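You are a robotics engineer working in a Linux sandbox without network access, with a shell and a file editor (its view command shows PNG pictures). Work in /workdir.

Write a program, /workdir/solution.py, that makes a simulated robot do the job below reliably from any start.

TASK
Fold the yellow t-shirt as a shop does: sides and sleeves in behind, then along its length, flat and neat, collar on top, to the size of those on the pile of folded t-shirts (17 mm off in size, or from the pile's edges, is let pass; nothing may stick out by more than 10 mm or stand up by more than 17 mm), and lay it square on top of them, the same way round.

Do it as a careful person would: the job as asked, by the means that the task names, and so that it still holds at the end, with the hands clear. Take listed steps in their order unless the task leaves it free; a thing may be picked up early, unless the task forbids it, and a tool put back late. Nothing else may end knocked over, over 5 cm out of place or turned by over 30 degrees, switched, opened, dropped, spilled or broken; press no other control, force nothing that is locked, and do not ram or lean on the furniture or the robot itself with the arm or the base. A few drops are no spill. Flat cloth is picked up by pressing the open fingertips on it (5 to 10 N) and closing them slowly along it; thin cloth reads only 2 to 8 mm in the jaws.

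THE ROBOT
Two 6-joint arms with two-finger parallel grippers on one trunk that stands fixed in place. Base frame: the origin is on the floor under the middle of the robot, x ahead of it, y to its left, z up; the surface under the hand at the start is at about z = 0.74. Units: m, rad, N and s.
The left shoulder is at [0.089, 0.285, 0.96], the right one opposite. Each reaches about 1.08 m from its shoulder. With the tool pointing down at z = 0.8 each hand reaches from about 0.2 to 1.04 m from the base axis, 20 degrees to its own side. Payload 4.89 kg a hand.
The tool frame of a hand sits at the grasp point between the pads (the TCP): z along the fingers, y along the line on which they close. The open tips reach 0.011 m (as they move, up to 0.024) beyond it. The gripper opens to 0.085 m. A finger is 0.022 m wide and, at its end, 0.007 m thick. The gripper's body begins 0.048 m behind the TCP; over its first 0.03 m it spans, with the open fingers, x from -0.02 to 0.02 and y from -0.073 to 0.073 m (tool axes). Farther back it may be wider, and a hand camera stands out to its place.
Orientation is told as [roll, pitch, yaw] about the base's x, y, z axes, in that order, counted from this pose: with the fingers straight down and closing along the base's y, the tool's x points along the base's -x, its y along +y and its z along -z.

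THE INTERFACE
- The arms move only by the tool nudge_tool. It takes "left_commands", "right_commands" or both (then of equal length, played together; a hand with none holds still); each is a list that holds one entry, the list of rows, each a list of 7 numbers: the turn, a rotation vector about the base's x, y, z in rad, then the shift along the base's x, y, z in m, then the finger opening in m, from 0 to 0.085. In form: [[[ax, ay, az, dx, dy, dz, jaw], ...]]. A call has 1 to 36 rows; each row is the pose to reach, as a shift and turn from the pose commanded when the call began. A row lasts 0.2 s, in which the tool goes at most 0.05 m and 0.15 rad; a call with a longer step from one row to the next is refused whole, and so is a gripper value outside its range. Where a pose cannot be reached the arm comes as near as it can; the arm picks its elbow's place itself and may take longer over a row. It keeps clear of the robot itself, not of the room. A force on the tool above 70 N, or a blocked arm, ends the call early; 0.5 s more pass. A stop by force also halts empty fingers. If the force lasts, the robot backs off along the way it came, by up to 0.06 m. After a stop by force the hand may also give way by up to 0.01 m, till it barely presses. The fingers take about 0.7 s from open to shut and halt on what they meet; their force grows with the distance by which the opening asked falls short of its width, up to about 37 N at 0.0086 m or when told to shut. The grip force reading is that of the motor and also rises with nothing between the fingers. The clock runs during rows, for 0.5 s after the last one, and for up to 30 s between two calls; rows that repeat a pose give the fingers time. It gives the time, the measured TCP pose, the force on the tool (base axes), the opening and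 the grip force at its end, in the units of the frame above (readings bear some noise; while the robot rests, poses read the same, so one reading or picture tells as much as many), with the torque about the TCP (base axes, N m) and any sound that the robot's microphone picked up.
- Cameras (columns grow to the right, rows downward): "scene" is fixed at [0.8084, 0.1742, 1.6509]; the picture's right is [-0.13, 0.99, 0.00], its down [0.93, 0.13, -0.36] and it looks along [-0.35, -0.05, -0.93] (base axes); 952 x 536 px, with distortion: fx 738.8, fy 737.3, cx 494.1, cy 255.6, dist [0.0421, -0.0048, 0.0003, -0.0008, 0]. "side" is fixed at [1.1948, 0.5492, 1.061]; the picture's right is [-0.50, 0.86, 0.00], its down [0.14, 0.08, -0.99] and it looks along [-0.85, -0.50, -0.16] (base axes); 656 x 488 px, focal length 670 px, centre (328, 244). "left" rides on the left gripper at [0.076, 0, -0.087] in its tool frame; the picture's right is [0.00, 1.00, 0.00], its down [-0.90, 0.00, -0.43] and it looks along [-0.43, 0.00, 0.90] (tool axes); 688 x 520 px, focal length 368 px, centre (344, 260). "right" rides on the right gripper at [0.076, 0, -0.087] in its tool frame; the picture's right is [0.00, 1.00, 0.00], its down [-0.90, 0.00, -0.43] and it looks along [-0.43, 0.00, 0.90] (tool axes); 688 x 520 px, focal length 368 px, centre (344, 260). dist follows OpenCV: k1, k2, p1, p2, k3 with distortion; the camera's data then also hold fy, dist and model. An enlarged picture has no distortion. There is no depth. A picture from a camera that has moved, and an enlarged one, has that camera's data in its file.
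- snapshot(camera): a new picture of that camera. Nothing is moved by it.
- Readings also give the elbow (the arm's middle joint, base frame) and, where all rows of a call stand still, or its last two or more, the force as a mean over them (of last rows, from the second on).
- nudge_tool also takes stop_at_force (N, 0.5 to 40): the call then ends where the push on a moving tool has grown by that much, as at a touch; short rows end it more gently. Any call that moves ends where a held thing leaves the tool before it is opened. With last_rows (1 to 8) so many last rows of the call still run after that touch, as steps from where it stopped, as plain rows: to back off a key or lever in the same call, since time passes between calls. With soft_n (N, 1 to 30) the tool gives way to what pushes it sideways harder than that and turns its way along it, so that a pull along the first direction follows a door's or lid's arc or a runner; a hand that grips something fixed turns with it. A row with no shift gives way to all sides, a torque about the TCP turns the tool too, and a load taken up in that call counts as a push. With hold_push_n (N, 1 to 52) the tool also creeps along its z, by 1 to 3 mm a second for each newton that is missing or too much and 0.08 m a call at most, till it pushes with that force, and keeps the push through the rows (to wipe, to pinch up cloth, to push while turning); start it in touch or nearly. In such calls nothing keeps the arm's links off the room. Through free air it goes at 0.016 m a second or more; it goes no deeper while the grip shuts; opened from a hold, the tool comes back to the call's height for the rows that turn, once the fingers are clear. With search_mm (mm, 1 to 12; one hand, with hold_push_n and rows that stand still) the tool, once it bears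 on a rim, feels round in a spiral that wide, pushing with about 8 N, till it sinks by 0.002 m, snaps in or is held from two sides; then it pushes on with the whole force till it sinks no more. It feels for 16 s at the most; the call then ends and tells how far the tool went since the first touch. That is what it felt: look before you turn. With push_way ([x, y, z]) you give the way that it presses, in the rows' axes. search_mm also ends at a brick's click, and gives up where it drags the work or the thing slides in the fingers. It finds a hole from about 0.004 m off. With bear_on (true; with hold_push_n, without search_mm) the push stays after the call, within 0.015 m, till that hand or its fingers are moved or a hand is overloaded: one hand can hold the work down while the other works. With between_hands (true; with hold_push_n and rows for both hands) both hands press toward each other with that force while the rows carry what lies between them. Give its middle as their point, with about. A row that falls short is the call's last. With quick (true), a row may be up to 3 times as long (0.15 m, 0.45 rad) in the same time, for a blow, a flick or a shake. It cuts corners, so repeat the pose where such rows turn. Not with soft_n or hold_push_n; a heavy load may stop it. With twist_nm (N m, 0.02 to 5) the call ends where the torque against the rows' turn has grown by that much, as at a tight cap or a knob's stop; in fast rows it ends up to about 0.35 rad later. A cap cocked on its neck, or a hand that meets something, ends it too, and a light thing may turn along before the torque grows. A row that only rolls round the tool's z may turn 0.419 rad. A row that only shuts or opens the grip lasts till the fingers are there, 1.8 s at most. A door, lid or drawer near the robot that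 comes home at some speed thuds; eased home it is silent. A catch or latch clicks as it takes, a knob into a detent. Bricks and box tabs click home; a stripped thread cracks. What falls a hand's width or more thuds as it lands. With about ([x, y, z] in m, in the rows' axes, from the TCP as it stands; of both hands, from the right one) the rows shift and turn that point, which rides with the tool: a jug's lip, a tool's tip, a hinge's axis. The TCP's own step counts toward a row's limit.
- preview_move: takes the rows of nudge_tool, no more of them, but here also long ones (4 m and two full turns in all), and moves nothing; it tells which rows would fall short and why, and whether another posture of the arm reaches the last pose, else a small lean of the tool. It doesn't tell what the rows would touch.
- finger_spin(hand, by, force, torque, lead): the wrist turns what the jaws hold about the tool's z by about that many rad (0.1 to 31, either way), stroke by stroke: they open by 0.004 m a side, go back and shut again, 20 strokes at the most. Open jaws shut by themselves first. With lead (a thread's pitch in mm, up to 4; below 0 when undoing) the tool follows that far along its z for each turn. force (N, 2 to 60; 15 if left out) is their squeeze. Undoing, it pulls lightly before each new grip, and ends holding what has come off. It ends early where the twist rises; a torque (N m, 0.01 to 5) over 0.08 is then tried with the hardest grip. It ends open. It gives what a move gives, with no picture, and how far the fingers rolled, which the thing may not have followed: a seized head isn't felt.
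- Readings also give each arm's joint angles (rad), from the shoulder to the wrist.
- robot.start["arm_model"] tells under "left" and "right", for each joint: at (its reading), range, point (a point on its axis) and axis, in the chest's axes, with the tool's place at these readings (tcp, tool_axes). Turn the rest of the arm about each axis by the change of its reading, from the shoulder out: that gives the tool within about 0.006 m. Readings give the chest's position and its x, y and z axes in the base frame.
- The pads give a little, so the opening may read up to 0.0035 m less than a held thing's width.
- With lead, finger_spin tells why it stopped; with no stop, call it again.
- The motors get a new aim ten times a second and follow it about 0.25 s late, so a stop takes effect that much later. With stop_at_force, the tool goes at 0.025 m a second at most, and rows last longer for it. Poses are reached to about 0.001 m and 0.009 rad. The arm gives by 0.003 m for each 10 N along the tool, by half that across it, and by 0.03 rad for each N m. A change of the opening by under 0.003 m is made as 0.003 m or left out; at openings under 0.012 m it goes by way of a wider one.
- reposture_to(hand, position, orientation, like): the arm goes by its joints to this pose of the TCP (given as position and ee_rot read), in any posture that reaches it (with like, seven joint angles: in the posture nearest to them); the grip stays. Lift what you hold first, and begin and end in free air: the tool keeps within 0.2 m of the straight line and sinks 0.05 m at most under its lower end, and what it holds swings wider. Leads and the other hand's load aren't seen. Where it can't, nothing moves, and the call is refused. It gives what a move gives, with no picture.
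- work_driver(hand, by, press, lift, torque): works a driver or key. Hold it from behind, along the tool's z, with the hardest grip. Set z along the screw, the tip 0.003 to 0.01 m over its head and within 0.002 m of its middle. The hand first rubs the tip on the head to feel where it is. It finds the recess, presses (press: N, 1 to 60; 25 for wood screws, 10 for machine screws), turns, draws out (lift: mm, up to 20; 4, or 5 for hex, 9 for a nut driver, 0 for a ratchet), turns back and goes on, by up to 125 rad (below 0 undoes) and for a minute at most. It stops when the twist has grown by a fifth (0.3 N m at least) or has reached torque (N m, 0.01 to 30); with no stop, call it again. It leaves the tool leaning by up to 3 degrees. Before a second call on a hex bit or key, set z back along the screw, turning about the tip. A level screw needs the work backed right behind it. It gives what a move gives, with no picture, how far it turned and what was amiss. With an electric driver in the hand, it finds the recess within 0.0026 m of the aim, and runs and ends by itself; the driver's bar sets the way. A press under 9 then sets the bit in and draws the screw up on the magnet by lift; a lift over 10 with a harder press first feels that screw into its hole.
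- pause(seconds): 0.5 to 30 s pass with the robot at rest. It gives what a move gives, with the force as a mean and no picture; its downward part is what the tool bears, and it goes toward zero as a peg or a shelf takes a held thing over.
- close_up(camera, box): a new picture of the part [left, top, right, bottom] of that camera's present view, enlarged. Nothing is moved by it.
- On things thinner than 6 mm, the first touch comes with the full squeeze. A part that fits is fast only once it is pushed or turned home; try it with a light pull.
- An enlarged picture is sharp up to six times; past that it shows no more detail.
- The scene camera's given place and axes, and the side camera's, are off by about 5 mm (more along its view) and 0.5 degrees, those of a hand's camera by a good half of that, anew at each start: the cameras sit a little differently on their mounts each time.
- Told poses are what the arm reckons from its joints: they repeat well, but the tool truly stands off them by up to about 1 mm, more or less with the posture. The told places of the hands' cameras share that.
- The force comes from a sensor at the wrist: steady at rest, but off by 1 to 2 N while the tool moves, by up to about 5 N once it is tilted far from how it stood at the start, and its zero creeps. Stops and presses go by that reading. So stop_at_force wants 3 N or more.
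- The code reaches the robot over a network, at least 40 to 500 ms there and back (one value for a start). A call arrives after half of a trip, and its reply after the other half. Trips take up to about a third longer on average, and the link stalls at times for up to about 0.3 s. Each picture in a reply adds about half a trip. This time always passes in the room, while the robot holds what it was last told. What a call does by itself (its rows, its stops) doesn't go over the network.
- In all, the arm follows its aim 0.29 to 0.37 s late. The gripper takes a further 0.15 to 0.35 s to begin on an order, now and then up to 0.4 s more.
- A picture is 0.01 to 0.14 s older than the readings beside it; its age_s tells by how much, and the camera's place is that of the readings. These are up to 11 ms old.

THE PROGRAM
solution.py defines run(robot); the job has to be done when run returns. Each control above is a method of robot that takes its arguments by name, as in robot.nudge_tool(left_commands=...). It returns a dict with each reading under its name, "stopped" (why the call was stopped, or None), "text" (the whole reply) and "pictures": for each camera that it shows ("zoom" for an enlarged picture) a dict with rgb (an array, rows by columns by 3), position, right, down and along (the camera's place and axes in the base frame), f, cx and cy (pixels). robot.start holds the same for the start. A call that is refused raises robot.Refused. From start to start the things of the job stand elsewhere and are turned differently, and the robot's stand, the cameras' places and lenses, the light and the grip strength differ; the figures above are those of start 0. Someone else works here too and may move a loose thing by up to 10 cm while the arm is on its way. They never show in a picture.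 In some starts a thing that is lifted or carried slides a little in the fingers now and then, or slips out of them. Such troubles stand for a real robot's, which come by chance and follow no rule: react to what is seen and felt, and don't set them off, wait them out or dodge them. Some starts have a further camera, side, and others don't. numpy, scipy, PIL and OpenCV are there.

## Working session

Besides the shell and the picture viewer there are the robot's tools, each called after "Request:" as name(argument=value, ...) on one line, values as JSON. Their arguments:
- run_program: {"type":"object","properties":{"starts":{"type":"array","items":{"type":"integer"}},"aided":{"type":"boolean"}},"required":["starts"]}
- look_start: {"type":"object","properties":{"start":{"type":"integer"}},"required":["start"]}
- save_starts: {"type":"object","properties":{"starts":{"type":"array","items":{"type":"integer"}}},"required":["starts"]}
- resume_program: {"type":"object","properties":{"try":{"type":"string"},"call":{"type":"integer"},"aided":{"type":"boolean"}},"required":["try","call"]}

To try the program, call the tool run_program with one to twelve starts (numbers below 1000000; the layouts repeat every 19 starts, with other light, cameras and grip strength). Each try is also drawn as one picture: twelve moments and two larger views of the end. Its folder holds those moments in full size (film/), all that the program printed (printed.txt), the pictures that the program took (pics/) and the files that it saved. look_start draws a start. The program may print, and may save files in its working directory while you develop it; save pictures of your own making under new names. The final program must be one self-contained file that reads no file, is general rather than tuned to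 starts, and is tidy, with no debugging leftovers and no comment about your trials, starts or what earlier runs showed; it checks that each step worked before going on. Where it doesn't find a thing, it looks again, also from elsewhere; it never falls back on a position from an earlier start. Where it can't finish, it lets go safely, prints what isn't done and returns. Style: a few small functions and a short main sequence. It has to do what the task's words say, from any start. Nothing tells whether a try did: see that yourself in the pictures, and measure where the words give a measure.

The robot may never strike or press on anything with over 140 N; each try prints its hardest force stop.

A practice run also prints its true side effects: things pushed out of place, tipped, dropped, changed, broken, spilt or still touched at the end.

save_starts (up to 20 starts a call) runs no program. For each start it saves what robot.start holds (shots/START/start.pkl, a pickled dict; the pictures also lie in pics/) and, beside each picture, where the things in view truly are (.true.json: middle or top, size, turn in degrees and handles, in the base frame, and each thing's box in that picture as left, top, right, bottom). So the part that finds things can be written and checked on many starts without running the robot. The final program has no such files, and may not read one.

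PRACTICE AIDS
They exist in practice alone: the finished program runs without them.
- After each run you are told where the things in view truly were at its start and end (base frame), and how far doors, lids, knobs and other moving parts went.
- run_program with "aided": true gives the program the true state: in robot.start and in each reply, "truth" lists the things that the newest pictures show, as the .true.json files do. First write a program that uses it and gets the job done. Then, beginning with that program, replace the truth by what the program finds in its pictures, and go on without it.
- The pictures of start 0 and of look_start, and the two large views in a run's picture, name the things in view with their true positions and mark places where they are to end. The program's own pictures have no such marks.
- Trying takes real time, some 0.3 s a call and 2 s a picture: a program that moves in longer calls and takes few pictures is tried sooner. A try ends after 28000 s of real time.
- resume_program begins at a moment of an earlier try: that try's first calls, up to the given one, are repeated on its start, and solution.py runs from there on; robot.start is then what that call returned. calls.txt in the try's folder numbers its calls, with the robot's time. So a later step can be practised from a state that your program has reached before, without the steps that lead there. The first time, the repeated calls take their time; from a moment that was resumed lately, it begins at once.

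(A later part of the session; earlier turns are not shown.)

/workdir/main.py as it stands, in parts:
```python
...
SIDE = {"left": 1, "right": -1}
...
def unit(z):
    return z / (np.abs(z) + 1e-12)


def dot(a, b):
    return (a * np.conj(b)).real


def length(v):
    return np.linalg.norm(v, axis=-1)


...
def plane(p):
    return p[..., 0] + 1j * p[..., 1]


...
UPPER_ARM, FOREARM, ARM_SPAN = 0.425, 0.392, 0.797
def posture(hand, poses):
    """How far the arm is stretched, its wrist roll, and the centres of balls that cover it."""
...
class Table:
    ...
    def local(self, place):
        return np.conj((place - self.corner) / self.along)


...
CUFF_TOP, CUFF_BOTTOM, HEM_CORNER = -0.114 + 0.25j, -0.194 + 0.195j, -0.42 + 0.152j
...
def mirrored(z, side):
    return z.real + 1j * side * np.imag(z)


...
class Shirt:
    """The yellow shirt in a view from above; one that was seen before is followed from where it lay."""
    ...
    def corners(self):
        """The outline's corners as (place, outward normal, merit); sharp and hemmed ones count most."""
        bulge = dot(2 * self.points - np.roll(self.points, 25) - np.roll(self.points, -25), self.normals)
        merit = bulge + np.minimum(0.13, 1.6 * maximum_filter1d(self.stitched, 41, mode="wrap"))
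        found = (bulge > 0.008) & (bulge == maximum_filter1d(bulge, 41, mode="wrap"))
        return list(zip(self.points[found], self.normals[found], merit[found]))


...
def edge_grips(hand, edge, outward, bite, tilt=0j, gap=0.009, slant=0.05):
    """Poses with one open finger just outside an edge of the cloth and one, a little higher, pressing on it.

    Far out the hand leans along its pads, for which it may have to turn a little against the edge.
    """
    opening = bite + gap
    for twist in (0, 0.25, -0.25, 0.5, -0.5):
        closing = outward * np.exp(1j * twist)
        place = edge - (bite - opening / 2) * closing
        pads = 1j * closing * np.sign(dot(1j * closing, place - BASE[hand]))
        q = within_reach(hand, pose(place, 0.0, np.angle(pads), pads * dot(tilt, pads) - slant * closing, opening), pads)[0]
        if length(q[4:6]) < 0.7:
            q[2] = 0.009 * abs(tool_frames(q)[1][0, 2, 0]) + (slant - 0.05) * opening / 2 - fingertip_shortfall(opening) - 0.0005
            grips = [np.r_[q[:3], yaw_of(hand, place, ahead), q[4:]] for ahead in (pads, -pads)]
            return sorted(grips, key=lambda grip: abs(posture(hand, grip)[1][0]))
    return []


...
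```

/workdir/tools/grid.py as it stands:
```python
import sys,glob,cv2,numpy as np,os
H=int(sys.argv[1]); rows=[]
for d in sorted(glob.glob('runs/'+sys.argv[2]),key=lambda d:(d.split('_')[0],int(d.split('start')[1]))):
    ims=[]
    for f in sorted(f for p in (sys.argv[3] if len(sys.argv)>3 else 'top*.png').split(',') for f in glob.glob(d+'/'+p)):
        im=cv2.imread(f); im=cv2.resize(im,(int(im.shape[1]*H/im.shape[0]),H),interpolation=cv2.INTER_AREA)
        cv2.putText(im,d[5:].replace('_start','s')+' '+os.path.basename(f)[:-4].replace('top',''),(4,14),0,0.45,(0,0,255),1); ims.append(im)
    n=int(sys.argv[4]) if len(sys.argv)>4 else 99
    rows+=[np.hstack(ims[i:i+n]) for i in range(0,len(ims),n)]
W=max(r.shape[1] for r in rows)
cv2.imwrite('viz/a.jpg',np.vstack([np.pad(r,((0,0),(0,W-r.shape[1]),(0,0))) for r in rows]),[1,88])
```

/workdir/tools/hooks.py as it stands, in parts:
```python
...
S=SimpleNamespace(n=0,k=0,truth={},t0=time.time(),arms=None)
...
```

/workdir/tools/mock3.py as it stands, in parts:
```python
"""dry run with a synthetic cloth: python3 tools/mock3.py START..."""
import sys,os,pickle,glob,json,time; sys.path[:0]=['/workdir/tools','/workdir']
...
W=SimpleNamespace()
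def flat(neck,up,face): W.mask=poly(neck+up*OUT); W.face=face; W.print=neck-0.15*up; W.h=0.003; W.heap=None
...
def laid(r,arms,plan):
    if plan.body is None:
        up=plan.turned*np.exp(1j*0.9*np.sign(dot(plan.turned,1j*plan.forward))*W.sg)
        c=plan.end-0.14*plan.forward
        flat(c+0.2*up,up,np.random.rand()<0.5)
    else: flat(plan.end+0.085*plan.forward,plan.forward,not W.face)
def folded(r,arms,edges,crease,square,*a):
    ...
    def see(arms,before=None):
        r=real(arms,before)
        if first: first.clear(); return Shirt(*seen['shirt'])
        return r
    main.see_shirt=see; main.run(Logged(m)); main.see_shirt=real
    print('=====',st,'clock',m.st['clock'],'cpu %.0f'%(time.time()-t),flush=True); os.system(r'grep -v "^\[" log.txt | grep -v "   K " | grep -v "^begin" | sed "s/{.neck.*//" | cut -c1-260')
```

```bash
cd /workdir; python3 - <<'EOF'
s=open('main.py').read()
s=s.replace("        if length(q[4:6]) < 0.7:\n","        if length(q[4:6]) < 0.7 and posture(hand, q)[0] <= ARM_SPAN:\n")
open('main.py','w').write(s)
s=open('tools/mock3.py').read()
a=s.index("        up=plan.turned*np.exp"); b=s.index("    else: flat(plan.end")
s=s[:a]+'''        k=np.argmin([abs(plane(q)-W.cuff) for q in plan.grips.values()]); sg=SIDE[list(plan.grips)[k]]
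        cuff=plan.end+sg*0.25*plan.turned
        for side in (1,-1):
            a,b=mirrored(CUFF_TOP,side),mirrored(HEM_CORNER,-side)
            up=-sg*plan.turned/unit(b-a); neck=cuff-up*a
            if dot(neck-plan.end,plan.forward)<0: break
        flat(neck,up,side*W.sg>0); W.mask*=(dot(G-plan.end,plan.forward)<0.02)
'''+s[b:]
s=s.replace("if first: first.clear(); return Shirt(*seen['shirt'])","if first:\n            first.clear(); r=Shirt(*seen['shirt']); a,b=max(combinations(r.corners(),2),key=lambda ab:abs(ab[0][0]-ab[1][0])+ab[0][2]+ab[1][2]); W.cuff=min((a[0],b[0]),key=lambda z:S.arms.table.local(z).real)\n            return r")
open('tools/mock3.py','w').write(s)
EOF
python3 tools/mock3.py 3 6 2>&1 | tail -70; grep -h "SHIRT" runs/019_start*/log.txt | head -0; for d in runs/019_start*; do echo $d; grep -h "SHIRT\|PLAN" $d/log.txt | cut -c1-130 | head -5; done
```

```text
===== 3 clock 164.8 cpu 8
   PILE (0.972+0.314j) local (0.719+0.219j) yaw -144.7 size 0.218 0.177 h 0.032
   SHIRT area 0.035 up False score 93 
   SHIRT area 0.034 up False score 97 
   PLAN cost 0.01 end (0.435+0.35j) forward 36 grips {'left': ((0.426+0.089j), [0.24, -0.0, -0.05]), 'right': ((0.285+0.254j), [-0.11, -0.01, 0.05])}
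   PINCH {'left': ((0.426+0.089j), 'lean 0.05'), 'right': ((0.285+0.254j), 'lean 0.05')}
   SHIRT area 0.111 up True score 332 
   PLAN cost 0.36 end (0.405+0.29j) forward 16 grips {'left': ((0.233+0.14j), [-1.28, 0.05, 0.01]), 'right': ((0.242+0.47j), [-0.22, 0.01, 0.05])}
   PINCH {'left': ((0.233+0.14j), 'lean 0.05'), 'right': ((0.242+0.47j), 'lean 0.05')}
   SHIRT area 0.140 up False score 406 
   PINCH {'left': ((0.396+0.067j), 'lean 0.05'), 'right': ((0.14+0.068j), 'lean 0.05')}
   SHIRT area 0.106 up False score 274 
   PINCH {'right': ((0.283+0.477j), 'lean 0.05'), 'left': ((0.064+0.344j), 'lean 0.64')}
   SHIRT area 0.072 up False score 144 
   BOX strip 0.420 x 0.175 extent [-0.21  -0.097  0.098] top 0.813 local (0.284+0.257j)
   PINCH {'left': ((0.48+0.242j), 'lean 0.45'), 'right': ((0.444+0.377j), 'lean 0.33')}
   BOX bundle 0.231 x 0.178 extent [-0.116 -0.094  0.094] top 0.813 local (0.14+0.217j)
   PILE (0.972+0.314j) local (0.719+0.219j) yaw -144.7 size 0.218 0.177 h 0.032
   PINCH {'left': ((0.117+0.287j), 'lean 0.10')}
   BOX onpile 0.240 x 0.184 extent [-0.12  -0.098  0.098] top 0.813 local (0.719+0.22j)
   RESULT off (up,side) mm (0.3+0.1j) turn -0.0 misfit 11
   PRINT misfit 0.011089449946524894
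===== 6 clock 271.1 cpu 20
   PILE (0.958-0.187j) local (0.728+0.237j) yaw -171.7 size 0.221 0.181 h 0.034
   SHIRT area 0.036 up False score 96 
   SHIRT area 0.036 up False score 98 
   PLAN cost 0.07 end (0.195+0.275j) forward 170 grips {'left': ((0.338+0.05j), [0.06, -0.02, -0.05]), 'right': ((0.293+0.266j), [-0.47, 0.0, 0.05])}
   PINCH {'left': ((0.338+0.05j), 'lean 0.05'), 'right': ((0.293+0.266j), 'lean 0.05')}
   SHIRT area 0.111 up False score 330 
   PLAN cost 0.22 end (0.18+0.29j) forward 170 grips {'left': ((0.469+0.173j), [-1.52, -0.05, -0.0]), 'right': ((0.317+0.465j), [-2.58, -0.03, 0.04])}
   PINCH {'left': ((0.469+0.173j), 'lean 0.05'), 'right': ((0.317+0.465j), 'lean 0.05')}
   SHIRT area 0.140 up True score 403 
   SHIRT area 0.140 up True score 403 
   SHIRT area 0.140 up True score 403 
   PLAN cost 0.00 end (0.195+0.275j) forward 170 grips {'left': ((0.17+0.052j), [0.38, 0.02, -0.05]), 'right': ((0.251+0.516j), [-0.02, 0.0, 0.05])}
   PINCH {'left': ((0.17+0.052j), 'lean 0.05'), 'right': ((0.251+0.516j), 'lean 0.05')}
   SHIRT area 0.111 up False score 330 
   PLAN cost 0.22 end (0.18+0.29j) forward 170 grips {'left': ((0.469+0.173j), [-1.52, -0.05, -0.0]), 'right': ((0.317+0.465j), [-2.58, -0.03, 0.04])}
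   PINCH {'left': ((0.469+0.173j), 'lean 0.05'), 'right': ((0.317+0.465j), 'lean 0.05')}
   SHIRT area 0.140 up True score 403 
   SHIRT area 0.140 up True score 403 
   SHIRT area 0.140 up True score 403 
   PLAN cost 0.00 end (0.195+0.275j) forward 170 grips {'left': ((0.17+0.052j), [0.38, 0.02, -0.05]), 'right': ((0.251+0.516j), [-0.02, 0.0, 0.05])}
   PINCH {'left': ((0.17+0.052j), 'lean 0.05'), 'right': ((0.251+0.516j), 'lean 0.05')}
   SHIRT area 0.111 up False score 330 
   PLAN cost 0.22 end (0.18+0.29j) forward 170 grips {'left': ((0.469+0.173j), [-1.52, -0.05, -0.0]), 'right': ((0.317+0.465j), [-2.58, -0.03, 0.04])}
   PINCH {'left': ((0.469+0.173j), 'lean 0.05'), 'right': ((0.317+0.465j), 'lean 0.05')}
   SHIRT area 0.140 up True score 403 
   SHIRT area 0.140 up True score 403 
   SHIRT area 0.140 up True score 403 
   PLAN cost 0.00 end (0.195+0.275j) forward 170 grips {'left': ((0.17+0.052j), [0.38, 0.02, -0.05]), 'right': ((0.251+0.516j), [-0.02, 0.0, 0.05])}
   PINCH {'left': ((0.17+0.052j), 'lean 0.05'), 'right': ((0.251+0.516j), 'lean 0.05')}
   SHIRT area 0.111 up False score 330 
   PLAN cost 0.22 end (0.18+0.29j) forward 170 grips {'left': ((0.469+0.173j), [-1.52, -0.05, -0.0]), 'right': ((0.317+0.465j), [-2.58, -0.03, 0.04])}
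   PINCH {'left': ((0.469+0.173j), 'lean 0.05'), 'right': ((0.317+0.465j), 'lean 0.05')}
   PRINT Not done: the t-shirt does not come to lie flat
runs/019_start0
   SHIRT area 0.034 up False score 96 {'neck': (0.0, 0.71), 'shoulder': (0.0, 0.81), 'sleeve': (0.0, 0.84), 'cuff': (0.0, 0.18), '
   PLAN cost 0.02 end (0.405+0.29j) forward 20 grips {'left': (np.complex128(0.359+0.145j), array([ 0.58,  0.01, -0.05])), 'right'
   SHIRT area 0.101 up True score 204 {'neck': (0.86, 0.96), 'shoulder': (0.48, 0.92), 'sleeve': (0.35, 0.97), 'cuff': (0.0, 0.84)
   PLAN cost 0.26 end (0.39+0.305j) forward 5 grips {'left': (np.complex128(0.132+0.171j), array([-0.82,  0.04,  0.03])), 'right':
   SHIRT area 0.131 up False score 229 {'neck': (0.57, 0.14), 'shoulder': (0.94, 0.84), 'sleeve': (0.72, 0.71), 'cuff': (0.0, 0.69
runs/019_start1
   SHIRT area 0.033 up False score 97 {'neck': (0.92, 0.9), 'shoulder': (0.41, 0.33), 'sleeve': (0.0, 0.0), 'cuff': (0.0, 0.0), 'a
   PLAN cost 0.03 end (0.39+0.32j) forward 30 grips {'left': (np.complex128(0.444+0.132j), array([ 0.23, -0.01, -0.05])), 'right':
   SHIRT area 0.097 up True score 225 {'neck': (0.93, 0.97), 'shoulder': (0.94, 0.88), 'sleeve': (0.26, 0.95), 'cuff': (0.0, 0.88)
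   PLAN cost 0.20 end (0.405+0.29j) forward 15 grips {'left': (np.complex128(0.15+0.182j), array([-0.96,  0.04,  0.03])), 'right':
   SHIRT area 0.130 up False score 242 {'neck': (0.91, 0.78), 'shoulder': (0.95, 0.95), 'sleeve': (0.34, 0.66), 'cuff': (0.11, 0.0
runs/019_start14
   SHIRT area 0.034 up False score 100 {'neck': (0.93, 0.9), 'shoulder': (0.41, 0.37), 'sleeve': (0.0, 0.0), 'cuff': (0.0, 0.0), '
   PLAN cost 0.24 end (0.375+0.29j) forward -0 grips {'left': (np.complex128(0.385+0.04j), array([ 0.64,  0.02, -0.05])), 'right':
   SHIRT area 0.106 up True score 243 {'neck': (0.74, 0.94), 'shoulder': (0.9, 0.99), 'sleeve': (0.63, 0.99), 'cuff': (0.0, 0.88),
   PLAN cost 0.50 end (0.405+0.305j) forward 4 grips {'left': (np.complex128(0.077+0.283j), array([-0.48,  0.02,  0.04])), 'right'
   SHIRT area 0.134 up False score 248 {'neck': (0.9, 0.85), 'shoulder': (0.94, 0.77), 'sleeve': (0.4, 0.58), 'cuff': (0.08, 0.33)
runs/019_start15
   SHIRT area 0.036 up False score 96 {'neck': (0.52, 0.83), 'shoulder': (0.71, 0.13), 'sleeve': (0.31, 0.0), 'cuff': (0.0, 0.0), 
   PLAN cost 0.06 end (0.42+0.275j) forward 20 grips {'left': (np.complex128(0.389+0.032j), array([ 0.29,  0.  , -0.05])), 'right'
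   SHIRT area 0.105 up True score 234 {'neck': (0.87, 0.92), 'shoulder': (0.9, 0.99), 'sleeve': (0.27, 0.98), 'cuff': (0.0, 0.81),
   PLAN cost 0.26 end (0.405+0.305j) forward 10 grips {'left': (np.complex128(0.146+0.173j), array([-0.82,  0.04,  0.03])), 'right
   SHIRT area 0.135 up False score 261 {'neck': (0.95, 0.88), 'shoulder': (0.98, 0.82), 'sleeve': (0.43, 0.46), 'cuff': (0.23, 0.2
runs/019_start19
   SHIRT area 0.034 up False score 98 {'neck': (0.77, 0.52), 'shoulder': (0.48, 0.67), 'sleeve': (0.0, 0.0), 'cuff': (0.0, 0.0), '
   PLAN cost 0.02 end (0.42+0.29j) forward 20 grips {'left': (np.complex128(0.362+0.143j), array([ 0.61,  0.01, -0.05])), 'right':
   SHIRT area 0.102 up True score 231 {'neck': (0.94, 0.95), 'shoulder': (0.94, 0.95), 'sleeve': (0.16, 0.97), 'cuff': (0.0, 0.89)
   PLAN cost 0.26 end (0.39+0.305j) forward 5 grips {'left': (np.complex128(0.141+0.182j), array([-0.79,  0.04,  0.04])), 'right':
   SHIRT area 0.133 up False score 227 {'neck': (0.75, 0.84), 'shoulder': (0.95, 0.85), 'sleeve': (0.75, 0.32), 'cuff': (0.21, 0.0
runs/019_start38
   SHIRT area 0.035 up False score 99 {'neck': (0.0, 0.7), 'shoulder': (0.0, 0.8), 'sleeve': (0.0, 0.87), 'cuff': (0.0, 0.29), 'ar
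   PLAN cost 0.02 end (0.405+0.29j) forward 20 grips {'left': (np.complex128(0.363+0.136j), array([ 0.56,  0.01, -0.05])), 'right'
   SHIRT area 0.106 up True score 246 {'neck': (0.9, 0.84), 'shoulder': (0.8, 0.95), 'sleeve': (0.55, 0.98), 'cuff': (0.0, 0.84), 
   PLAN cost 0.26 end (0.39+0.305j) forward 5 grips {'left': (np.complex128(0.129+0.179j), array([-0.83,  0.04,  0.03])), 'right':
   SHIRT area 0.131 up False score 195 {'neck': (0.73, 0.03), 'shoulder': (0.94, 0.0), 'sleeve': (0.35, 0.52), 'cuff': (0.09, 0.94
```

```bash
cd /workdir; python3 tools/mock3.py 2 4 10 12 13 22 2>&1 | grep "=====\|PRINT\|NO\|WHY\|Error\|RESULT\|PLAN" | cut -c1-200
```

```text
===== 2 clock 158.6 cpu 10
   PLAN cost 0.04 end (0.39+0.305j) forward 25 grips {'left': ((0.442+0.113j), [0.21, -0.0, -0.05]), 'right': ((0.301+0.28j), [-0.19, -0.01, 0.05])}
   PLAN cost 0.27 end (0.375+0.29j) forward -0 grips {'left': ((0.153+0.135j), [-1.1, 0.04, 0.02]), 'right': ((0.223+0.459j), [-0.04, 0.0, 0.05])}
   NO OPTION of 128
   WHY ['left', 'right'] ({'left': {'span': 0.767, 'roll': 1.54, 'wall': 0.178, 'table': -0.018}, 'right': {'span': 0.459, 'roll': 0.7, 'wall': 0.201, 'table': 0.077}}, 0.025, [5, 9, 10])
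   WHY ['left', 'right'] ({'left': {'span': 0.767, 'roll': 1.54, 'wall': 0.178, 'table': -0.018}, 'right': {'span': 0.459, 'roll': 2.8, 'wall': 0.201, 'table': 0.077}}, 0.004, [4, 9, 9])
   WHY ['left', 'right'] ({'left': {'span': 0.767, 'roll': 2.34, 'wall': 0.178, 'table': -0.018}, 'right': {'span': 0.459, 'roll': 0.7, 'wall': 0.201, 'table': 0.077}}, 0.039, [0, 8, 8])
   WHY ['left', 'right'] ({'left': {'span': 0.767, 'roll': 2.34, 'wall': 0.178, 'table': -0.018}, 'right': {'span': 0.459, 'roll': 2.8, 'wall': 0.201, 'table': 0.077}}, 0.022, [4, 10, 9])
   RESULT off (up,side) mm (-0-0.2j) turn -0.1 misfit 11
   PRINT misfit 0.010667733708692393
===== 4 clock 159.4 cpu 10
   PLAN cost 0.16 end (0.39+0.275j) forward 20 grips {'left': ((0.373+0.171j), [0.03, -0.01, -0.05]), 'right': ((0.199+0.307j), [-0.38, 0.0, 0.05])}
   PLAN cost 0.43 end (0.39+0.29j) forward 9 grips {'left': ((0.138+0.129j), [-1.01, 0.04, 0.03]), 'right': ((0.238+0.444j), [0.05, -0.0, 0.05])}
   NO OPTION of 128
   WHY ['left', 'right'] ({'left': {'span': 0.77, 'roll': 1.37, 'wall': 0.202, 'table': -0.057}, 'right': {'span': 0.46, 'roll': 0.5, 'wall': 0.248, 'table': 0.077}}, 0.018, [0, 8, 7])
   WHY ['left', 'right'] ({'left': {'span': 0.77, 'roll': 1.37, 'wall': 0.202, 'table': -0.057}, 'right': {'span': 0.46, 'roll': 3.05, 'wall': 0.248, 'table': 0.077}}, 0.003, [4, 9, 9])
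   WHY ['left', 'right'] ({'left': {'span': 0.77, 'roll': 2.52, 'wall': 0.202, 'table': -0.057}, 'right': {'span': 0.46, 'roll': 0.5, 'wall': 0.248, 'table': 0.077}}, 0.018, [0, 8, 7])
   WHY ['left', 'right'] ({'left': {'span': 0.77, 'roll': 2.52, 'wall': 0.202, 'table': -0.057}, 'right': {'span': 0.46, 'roll': 3.05, 'wall': 0.248, 'table': 0.077}}, 0.015, [3, 10, 9])
   RESULT off (up,side) mm (0.1+0j) turn -0.0 misfit 11
   PRINT misfit 0.010991526795193782
===== 10 clock 157.6 cpu 10
   PLAN cost 0.02 end (0.405+0.32j) forward 20 grips {'left': ((0.351+0.064j), [0.65, 0.01, -0.05]), 'right': ((0.277+0.267j), [0.23, -0.03, 0.04])}
   PLAN cost 0.34 end (0.375+0.29j) forward -0 grips {'left': ((0.153+0.174j), [-1.01, 0.04, 0.03]), 'right': ((0.253+0.488j), [0.05, -0.0, 0.05])}
   NO OPTION of 128
   WHY ['left', 'right'] ({'left': {'span': 0.767, 'roll': 1.55, 'wall': 0.175, 'table': -0.004}, 'right': {'span': 0.467, 'roll': 0.68, 'wall': 0.192, 'table': 0.077}}, 0.025, [6, 9, 10])
   WHY ['left', 'right'] ({'left': {'span': 0.767, 'roll': 1.55, 'wall': 0.175, 'table': -0.004}, 'right': {'span': 0.467, 'roll': 2.82, 'wall': 0.192, 'table': 0.077}}, 0.004, [5, 9, 9])
   WHY ['left', 'right'] ({'left': {'span': 0.767, 'roll': 2.35, 'wall': 0.175, 'table': -0.004}, 'right': {'span': 0.467, 'roll': 0.68, 'wall': 0.192, 'table': 0.077}}, 0.042, [8, 10, 10])
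   WHY ['left', 'right'] ({'left': {'span': 0.767, 'roll': 2.35, 'wall': 0.175, 'table': -0.004}, 'right': {'span': 0.467, 'roll': 2.82, 'wall': 0.192, 'table': 0.077}}, 0.023, [8, 10, 9])
   NO OPTION of 128
   WHY ['left', 'right'] ({'left': {'span': 0.618, 'roll': 0.55, 'wall': 0.388, 'table': 0.086}, 'right': {'span': 0.757, 'roll': 1.24, 'wall': 0.268, 'table': 0.07}}, -0.052, [0, 8, 8])
   WHY ['left', 'right'] ({'left': {'span': 0.618, 'roll': 0.55, 'wall': 0.388, 'table': 0.086}, 'right': {'span': 0.757, 'roll': 2.29, 'wall': 0.268, 'table': 0.079}}, -0.052, [0, 8, 8])
   WHY ['left', 'right'] ({'left': {'span': 0.618, 'roll': 3.12, 'wall': 0.365, 'table': 0.086}, 'right': {'span': 0.757, 'roll': 1.24, 'wall': 0.268, 'table': 0.07}}, -0.057, [0, 9, 5])
   WHY ['left', 'right'] ({'left': {'span': 0.618, 'roll': 3.12, 'wall': 0.365, 'table': 0.086}, 'right': {'span': 0.757, 'roll': 2.29, 'wall': 0.268, 'table': 0.079}}, -0.057, [0, 9, 5])
   RESULT off (up,side) mm (-0.9+0.1j) turn -0.1 misfit 11
   PRINT misfit 0.011405182207123981
===== 12 clock 161.4 cpu 8
   PLAN cost 0.04 end (0.39+0.335j) forward 30 grips {'left': ((0.435+0.148j), [0.19, -0.01, -0.05]), 'right': ((0.28+0.303j), [-0.38, -0.01, 0.06])}
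   PLAN cost 0.48 end (0.39+0.29j) forward 10 grips {'left': ((0.168+0.145j), [-1.19, 0.05, 0.02]), 'right': ((0.21+0.473j), [-0.13, 0.01, 0.05])}
   NO OPTION of 64
   WHY ['right', 'left'] ({'left': {'span': 0.761, 'roll': 1.12, 'wall': 0.301, 'table': 0.011}, 'right': {'span': 0.744, 'roll': 0.71, 'wall': 0.139, 'table': 0.075}}, 0.02, [8, 14, 12])
   WHY ['right', 'left'] ({'left': {'span': 0.761, 'roll': 2.19, 'wall': 0.301, 'table': 0.028}, 'right': {'span': 0.744, 'roll': 0.71, 'wall': 0.139, 'table': 0.075}}, 0.004, [8, 9, 14])
   WHY ['right', 'left'] ({'left': {'span': 0.761, 'roll': 1.12, 'wall': 0.301, 'table': 0.011}, 'right': {'span': 0.744, 'roll': 3.1, 'wall': 0.139, 'table': 0.075}}, 0.02, [8, 14, 12])
   WHY ['right', 'left'] ({'left': {'span': 0.761, 'roll': 2.19, 'wall': 0.301, 'table': 0.028}, 'right': {'span': 0.744, 'roll': 3.1, 'wall': 0.139, 'table': 0.075}}, 0.004, [8, 9, 14])
   RESULT off (up,side) mm (-0.6-0.5j) turn -0.0 misfit 11
   PRINT misfit 0.01085109404208822
===== 13 clock 162.3 cpu 6
   PLAN cost 0.05 end (0.39+0.335j) forward 30 grips {'left': ((0.412+0.057j), [0.22, -0.01, -0.05]), 'right': ((0.247+0.205j), [-0.32, -0.0, 0.05])}
   PLAN cost 0.48 end (0.39+0.29j) forward 10 grips {'left': ((0.168+0.145j), [-1.19, 0.05, 0.02]), 'right': ((0.21+0.473j), [-0.13, 0.01, 0.05])}
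   NO OPTION of 64
   WHY ['right', 'left'] ({'left': {'span': 0.761, 'roll': 1.12, 'wall': 0.301, 'table': 0.011}, 'right': {'span': 0.744, 'roll': 0.71, 'wall': 0.139, 'table': 0.075}}, 0.019, [8, 14, 12])
   WHY ['right', 'left'] ({'left': {'span': 0.761, 'roll': 2.19, 'wall': 0.301, 'table': 0.028}, 'right': {'span': 0.744, 'roll': 0.71, 'wall': 0.139, 'table': 0.075}}, 0.003, [8, 9, 14])
   WHY ['right', 'left'] ({'left': {'span': 0.761, 'roll': 1.12, 'wall': 0.301, 'table': 0.011}, 'right': {'span': 0.744, 'roll': 3.1, 'wall': 0.139, 'table': 0.075}}, 0.019, [8, 14, 12])
   WHY ['right', 'left'] ({'left': {'span': 0.761, 'roll': 2.19, 'wall': 0.301, 'table': 0.028}, 'right': {'span': 0.744, 'roll': 3.1, 'wall': 0.139, 'table': 0.075}}, 0.003, [8, 9, 14])
   RESULT off (up,side) mm (-0.4-0.8j) turn -0.1 misfit 11
   PRINT misfit 0.010720317346290266
===== 22 clock 185.4 cpu 7
   PLAN cost 0.01 end (0.435+0.35j) forward 36 grips {'left': ((0.426+0.089j), [0.24, -0.0, -0.05]), 'right': ((0.285+0.254j), [-0.11, -0.01, 0.05])}
   PLAN cost 0.08 end (0.405+0.29j) forward 16 grips {'left': ((0.233+0.14j), [-1.28, 0.05, 0.01]), 'right': ((0.242+0.47j), [-0.22, 0.01, 0.05])}
   PLAN cost 3.50 end (0.135+0.23j) forward -150 grips {'left': ((0.464+0.134j), [-0.52, -0.02, -0.04]), 'right': ((0.375+0.453j), [-1.58, -0.05, 0.06])}
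   NO OPTION of 64
   WHY ['left', 'right'] ({'left': {'span': 0.765, 'roll': 2.74, 'wall': 0.228, 'table': 0.016}, 'right': {'span': 0.797, 'roll': 0.15, 'wall': 0.1, 'table': 0.078}}, -0.007, [0, 8, 12])
   WHY ['left', 'right'] ({'left': {'span': 0.765, 'roll': 2.74, 'wall': 0.228, 'table': 0.016}, 'right': {'span': 0.797, 'roll': 3.13, 'wall': 0.1, 'table': 0.078}}, -0.007, [0, 8, 12])
   WHY ['left', 'right'] ({'left': {'span': 0.765, 'roll': 1.93, 'wall': 0.228, 'table': 0.027}, 'right': {'span': 0.797, 'roll': 0.15, 'wall': 0.1, 'table': 0.078}}, -0.007, [0, 8, 12])
   WHY ['left', 'right'] ({'left': {'span': 0.765, 'roll': 1.93, 'wall': 0.228, 'table': 0.027}, 'right': {'span': 0.797, 'roll': 3.13, 'wall': 0.1, 'table': 0.078}}, -0.007, [0, 8, 12])
   RESULT off (up,side) mm (4.7+0.8j) turn -0.1 misfit 15
   PRINT misfit 0.015461617405912823
```

Request:
run_program(starts=[2,3,4,10,12,13], aided=true)

```text
start 2: the program ran to its end; ended at 198 s after 91 calls; force stops 0; side effects: none; picture: runs/026_start2/film.png
truly, at the start (base frame, m): yellow t-shirt middle [0.706, 0.119, 0.766], its own corners (two of the hem, then the upper outer ends) [[0.712, 0.101, 0.741], [0.737, 0.163, 0.741], [0.753, 0.202, 0.745], [0.687, 0.022, 0.741]], the middle of its top edge [0.798, 0.189, 0.741], 24% lying open
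truly, at the end (base frame, m): yellow t-shirt middle [0.824, 0.318, 0.794], its own corners (two of the hem, then the upper outer ends) [[0.912, 0.312, 0.79], [0.869, 0.243, 0.792], [0.797, 0.28, 0.803], [0.806, 0.378, 0.793]], the middle of its top edge [0.925, 0.282, 0.783], 28% lying open

start 3: the program ran to its end; ended at 203 s after 92 calls; force stops 0; side effects: none; picture: runs/026_start3/film.png
truly, at the start (base frame, m): yellow t-shirt middle [0.713, 0.102, 0.766], its own corners (two of the hem, then the upper outer ends) [[0.718, 0.084, 0.741], [0.744, 0.146, 0.741], [0.759, 0.185, 0.745], [0.694, 0.005, 0.741]], the middle of its top edge [0.804, 0.171, 0.741], 24% lying open
truly, at the end (base frame, m): yellow t-shirt middle [0.967, 0.326, 0.796], its own corners (two of the hem, then the upper outer ends) [[1.091, 0.293, 0.795], [1.026, 0.233, 0.798], [1.005, 0.353, 0.803], [0.931, 0.359, 0.786]], the middle of its top edge [1.017, 0.267, 0.807], 27% lying open

start 4: the program ran to its end; ended at 230 s after 101 calls; force stops 0; side effects: none; picture: runs/026_start4/film.png
truly, at the start (base frame, m): yellow t-shirt middle [0.712, -0.006, 0.766], its own corners (two of the hem, then the upper outer ends) [[0.713, -0.025, 0.741], [0.751, 0.03, 0.741], [0.775, 0.065, 0.745], [0.673, -0.097, 0.741]], the middle of its top edge [0.816, 0.043, 0.741], 24% lying open
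truly, at the end (base frame, m): yellow t-shirt middle [0.904, 0.232, 0.797], its own corners (two of the hem, then the upper outer ends) [[0.999, 0.26, 0.794], [0.936, 0.133, 0.79], [0.869, 0.22, 0.786], [0.96, 0.307, 0.781]], the middle of its top edge [1.009, 0.205, 0.783], 29% lying open

start 10: the program ran to its end; ended at 284 s after 115 calls; force stops 0; side effects: none; picture: runs/026_start10/film.png
truly, at the start (base frame, m): yellow t-shirt middle [0.639, 0.127, 0.766], its own corners (two of the hem, then the upper outer ends) [[0.65, 0.111, 0.741], [0.654, 0.178, 0.741], [0.656, 0.22, 0.745], [0.653, 0.029, 0.741]], the middle of its top edge [0.703, 0.222, 0.741], 24% lying open
truly, at the end (base frame, m): yellow t-shirt middle [0.918, 0.241, 0.795], its own corners (two of the hem, then the upper outer ends) [[1.003, 0.208, 0.791], [0.983, 0.18, 0.787], [0.956, 0.268, 0.806], [0.918, 0.257, 0.789]], the middle of its top edge [1.013, 0.209, 0.795], 27% lying open

start 12: the program ran to its end; ended at 216 s after 92 calls; force stops 0; side effects: none; picture: runs/026_start12/film.png
truly, at the start (base frame, m): yellow t-shirt middle [0.781, 0.021, 0.766], its own corners (two of the hem, then the upper outer ends) [[0.784, 0.002, 0.741], [0.815, 0.061, 0.741], [0.835, 0.099, 0.745], [0.753, -0.074, 0.741]], the middle of its top edge [0.878, 0.081, 0.741], 24% lying open
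truly, at the end (base frame, m): yellow t-shirt middle [0.924, 0.226, 0.787], its own corners (two of the hem, then the upper outer ends) [[0.94, 0.121, 0.758], [0.889, 0.125, 0.757], [0.963, 0.15, 0.791], [0.976, 0.313, 0.782]], the middle of its top edge [1.031, 0.224, 0.783], 32% lying open

start 13: the program ran to its end; ended at 484 s after 200 calls; force stops 0; side effects: none; picture: runs/026_start13/film.png
truly, at the start (base frame, m): yellow t-shirt middle [0.694, 0.068, 0.766], its own corners (two of the hem, then the upper outer ends) [[0.696, 0.049, 0.741], [0.731, 0.107, 0.741], [0.752, 0.143, 0.745], [0.66, -0.025, 0.741]], the middle of its top edge [0.795, 0.123, 0.741], 24% lying open
truly, at the end (base frame, m): yellow t-shirt middle [0.956, 0.246, 0.795], its own corners (two of the hem, then the upper outer ends) [[1.019, 0.192, 0.793], [0.963, 0.166, 0.79], [1.014, 0.232, 0.8], [0.951, 0.219, 0.786]], the middle of its top edge [1.024, 0.168, 0.783], 29% lying open
```

```bash
cd /workdir; cat > tools/sumlog.sh <<'EOF'
for d in $(ls -d runs/$1_start* | sort -t t -k3 -n); do echo "== $d $(grep -o 'w=[0-9]*' $d/log.txt | tail -1)"; grep -v "^\[\|   K \|^begin\|WHY" $d/log.txt | grep "${2:-.}" | sed "s/{.neck.*//; s/ grips.*//" | cut -c1-200; done
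EOF
bash tools/sumlog.sh 026 "PLAN\|NO\|BOX\|PRINT\|RESULT\|PILE"; python3 tools/grid.py 230 '026_start*' 'top*.png' 9
```

```text
== runs/026_start2 w=1523
   PILE (0.835+0.323j) local (0.637+0.156j) yaw -119.4 size 0.217 0.177 h 0.034
   PLAN cost 0.07 end (0.405+0.32j) forward 20
   PLAN cost 0.35 end (0.375+0.29j) forward -0
   BOX strip 0.428 x 0.186 extent [-0.217 -0.099  0.094] top 0.785 local (0.242+0.279j)
   BOX bundle 0.211 x 0.189 extent [-0.107 -0.095  0.098] top 0.778 local (0.105+0.284j)
   PILE (0.836+0.323j) local (0.637+0.156j) yaw -119.4 size 0.217 0.176 h 0.034
   BOX onpile 0.209 x 0.204 extent [-0.109 -0.105  0.107] top 0.825 local (0.63+0.164j)
   RESULT off (up,side) mm (5.7-8.6j) turn 2.5 misfit 27
   PRINT misfit 0.027114968960329694
== runs/026_start3 w=1543
   PILE (0.97+0.314j) local (0.718+0.218j) yaw -144.8 size 0.216 0.176 h 0.032
   PLAN cost 0.01 end (0.42+0.335j) forward 30
   PLAN cost 0.44 end (0.375+0.29j) forward 1
   NO OPTION of 128
   BOX strip 0.432 x 0.177 extent [-0.225 -0.103  0.09 ] top 0.783 local (0.245+0.298j)
   NO OPTION of 128
   BOX bundle 0.202 x 0.178 extent [-0.104 -0.091  0.09 ] top 0.805 local (0.12+0.298j)
   PILE (0.972+0.314j) local (0.719+0.219j) yaw -144.9 size 0.218 0.177 h 0.028
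   BOX onpile 0.205 x 0.191 extent [-0.106 -0.097  0.098] top 0.834 local (0.72+0.228j)
   RESULT off (up,side) mm (8.2+2.6j) turn 9.2 misfit 31
   PRINT misfit 0.03144055033186451
== runs/026_start4 w=1659
   PILE (0.913+0.237j) local (0.623+0.225j) yaw -124.0 size 0.217 0.175 h 0.034
   PLAN cost 0.17 end (0.39+0.275j) forward 20
   PLAN cost 0.50 end (0.375+0.29j) forward -0
   NO OPTION of 128
   BOX strip 0.430 x 0.173 extent [-0.219 -0.099  0.092] top 0.786 local (0.244+0.28j)
   BOX bundle 0.204 x 0.179 extent [-0.104 -0.091  0.099] top 0.785 local (0.108+0.272j)
   PILE (0.912+0.236j) local (0.622+0.225j) yaw -124.0 size 0.216 0.175 h 0.036
   BOX onpile 0.205 x 0.217 extent [-0.105 -0.11   0.112] top 0.840 local (0.616+0.233j)
   RESULT off (up,side) mm (7.2-7.8j) turn 8.3 misfit 43
   PRINT misfit 0.042887970542576086
== runs/026_start10 w=1812
   PILE (0.927+0.24j) local (0.631+0.285j) yaw -120.4 size 0.217 0.176 h 0.030
   PLAN cost 0.02 end (0.405+0.32j) forward 20
   PLAN cost 0.41 end (0.375+0.29j) forward -0
   PLAN cost 4.91 end (0.135+0.2j) forward -150
   PLAN cost 0.32 end (0.39+0.29j) forward 9
   BOX strip 0.435 x 0.174 extent [-0.22  -0.092  0.092] top 0.778 local (0.276+0.272j)
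   BOX bundle 0.209 x 0.172 extent [-0.106 -0.09   0.099] top 0.787 local (0.133+0.254j)
   PILE (0.921+0.239j) local (0.626+0.282j) yaw -118.8 size 0.217 0.176 h 0.030
   BOX onpile 0.208 x 0.193 extent [-0.106 -0.098  0.106] top 0.822 local (0.625+0.29j)
   RESULT off (up,side) mm (7.4-4.2j) turn -1.9 misfit 16
   PRINT misfit 0.016257989888017334
== runs/026_start12 w=1557
   PILE (0.95+0.267j) local (0.678+0.184j) yaw -116.7 size 0.216 0.174 h 0.036
   PLAN cost 0.04 end (0.39+0.335j) forward 30
   PLAN cost 0.54 end (0.39+0.29j) forward 10
   BOX strip 0.432 x 0.178 extent [-0.22  -0.095  0.094] top 0.781 local (0.244+0.272j)
   BOX bundle 0.216 x 0.183 extent [-0.109 -0.097  0.095] top 0.786 local (0.099+0.243j)
   PILE (0.95+0.267j) local (0.679+0.185j) yaw -116.6 size 0.217 0.176 h 0.034
   BOX onpile 0.143 x 0.090 extent [-0.141 -0.246  0.05 ] top 0.838 local (0.74+0.19j)
   RESULT off (up,side) mm (24.3+57.2j) turn 2.3 misfit 103
   PRINT misfit 0.1027731223471609
== runs/026_start13 w=2434
   PILE (0.954+0.242j) local (0.663+0.205j) yaw -153.1 size 0.217 0.177 h 0.038
   PLAN cost 0.06 end (0.39+0.335j) forward 30
   PLAN cost 0.55 end (0.39+0.29j) forward 10
   NOROOM travel<pinch<fold ({'left': {'span': 0.791, 'roll': 2.0, 'wall': 0.287, 'table': 0.15}, 'right': {'span': 0.748, 'roll': 0.56, 'wall': 0.118, 'table': 0.193}}, 0.011, [25, 8, 18]) from {'lef
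   PRINT Setback: no room for a move
   NOROOM travel<pinch<fold ({'left': {'span': 0.791, 'roll': 2.0, 'wall': 0.287, 'table': 0.15}, 'right': {'span': 0.747, 'roll': 0.56, 'wall': 0.118, 'table': 0.193}}, 0.011, [25, 8, 18]) from {'lef
   PRINT Setback: no room for a move
   NOROOM travel<pinch<fold ({'left': {'span': 0.791, 'roll': 2.0, 'wall': 0.287, 'table': 0.15}, 'right': {'span': 0.748, 'roll': 0.56, 'wall': 0.118, 'table': 0.193}}, 0.011, [25, 8, 18]) from {'lef
   PRINT Setback: no room for a move
   NOROOM travel<pinch<fold ({'left': {'span': 0.791, 'roll': 2.0, 'wall': 0.287, 'table': 0.15}, 'right': {'span': 0.748, 'roll': 0.56, 'wall': 0.118, 'table': 0.193}}, 0.011, [25, 8, 18]) from {'lef
   PRINT Setback: no room for a move
   PRINT Setback: the sides do not lie folded in
   PILE (0.954+0.242j) local (0.664+0.206j) yaw -153.0 size 0.219 0.178 h 0.036
   PLAN cost 4.99 end (0.135+0.23j) forward -150
   PLAN cost 0.40 end (0.405+0.305j) forward 20
   PLAN cost 4.94 end (0.135+0.23j) forward -150
   PLAN cost 0.40 end (0.405+0.305j) forward 20
   PLAN cost 4.81 end (0.135+0.23j) forward -150
   PLAN cost 0.41 end (0.405+0.305j) forward 20
   BOX strip 0.443 x 0.180 extent [-0.223 -0.098  0.093] top 0.794 local (0.276+0.27j)
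   BOX bundle 0.219 x 0.182 extent [-0.111 -0.093  0.094] top 0.777 local (0.132+0.228j)
   PILE (0.955+0.242j) local (0.664+0.206j) yaw -153.2 size 0.219 0.178 h 0.036
   BOX onpile 0.216 x 0.205 extent [-0.11  -0.105  0.106] top 0.820 local (0.665+0.212j)
   RESULT off (up,side) mm (5.5+2.8j) turn 4.0 misfit 24
   PRINT misfit 0.02368563534600121
```

View /workdir/viz/a.jpg

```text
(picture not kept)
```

```bash
cd /workdir; ls runs/026_start12 runs/026_start12/film; python3 - <<'EOF'
import glob,json,cv2,numpy as np
ims=[]
for st in (2,4,10,12,13,3):
    d=f'runs/026_start{st}'
    f=sorted(glob.glob(d+'/pics/*.png'))[-1]
    ims.append(cv2.imread(f))
    for j in sorted(glob.glob(d+'/pics/*.true.json'))[-1:]:
        print(st,[ {k:v for k,v in t.items()} for t in json.load(open(j))['things'] if 'shirt' in t['name']])
cv2.imwrite('viz/a.jpg',np.vstack([np.hstack(ims[:3]),np.hstack(ims[3:])]))
EOF
grep -n "stack" runs/026_start12/log.txt | cut -c1-200
```

```text
runs/026_start12:
calls.txt
film
film.png
log.txt
pics
printed.txt
solution.py
top01_shirt.png
top02_shirt.png
top03_shirt.png
top04_shirt.png
top05_shirt.png
top06_strip.png
top07_bundle.png
top08_onpile.png

runs/026_start12/film:
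00_0s.png
01_13s.png
02_34s.png
03_46s.png
04_65s.png
05_80s.png
06_103s.png
07_119s.png
08_144s.png
09_165s.png
10_198s.png
11_216s.png
113:[75 t=172.2 w=1364] travel<pinch<stack | l [0.6265, -0.2461, 0.8701] F[0.5, 0.2, 0.0] j0.0573 | r [0.4063, -0.658, 1.0848] F[-0.3, 0.1, 0.1] j0.0851 
114:[76 t=174.0 w=1374] pinch<stack | l [0.6276, -0.2465, 0.7661] F[0.3, 0.6, 11.0] j0.0588 
115:[77 t=176.8 w=1409] pinch<stack | l [0.612, -0.2245, 0.7731] F[0.8, -0.7, 14.7] j0.007 
116:[78 t=184.8 w=1473] stack | l [0.969, 0.3111, 0.8481] F[0.2, -0.6, -0.2] j0.0048 
117:[79 t=186.0 w=1483] stack | l [0.9756, 0.3244, 0.8224] F[-0.1, -0.6, 0.5] j0.0048 
118:[80 t=187.4 w=1494] let_go<stack | l [0.9755, 0.3241, 0.8225] F[0.2, -0.2, -0.1] j0.02 
119:[81 t=189.1 w=1504] let_go<stack | l [0.9845, 0.3462, 0.9126] F[0.1, 0.2, 0.1] j0.02 
120:[82 t=192.3 w=1508] travel<press<stack | l [0.9671, 0.3347, 0.8637] F[0.7, 0.5, 0.8] j0.0503 | r [0.4063, -0.6578, 1.0848] F[-0.8, 0.1, 0.1] j0.0851 
121:[83 t=193.6 w=1512] press<stack | l [0.967, 0.3348, 0.8384] F[0.4, -0.1, 0.8] j0.0503 
122:[84 t=196.2 w=1528] press<stack | l [0.9676, 0.3354, 0.8101] F[0.0, 0.2, 3.1] j0.0507 stopped in row 8 (left hand): the force on the tool changed by as much as was asked; the commanded pose now li
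123:[85 t=197.8 w=1536] stack | l [0.9672, 0.3353, 0.8793] F[0.7, 0.4, -0.3] j0.0507 
```

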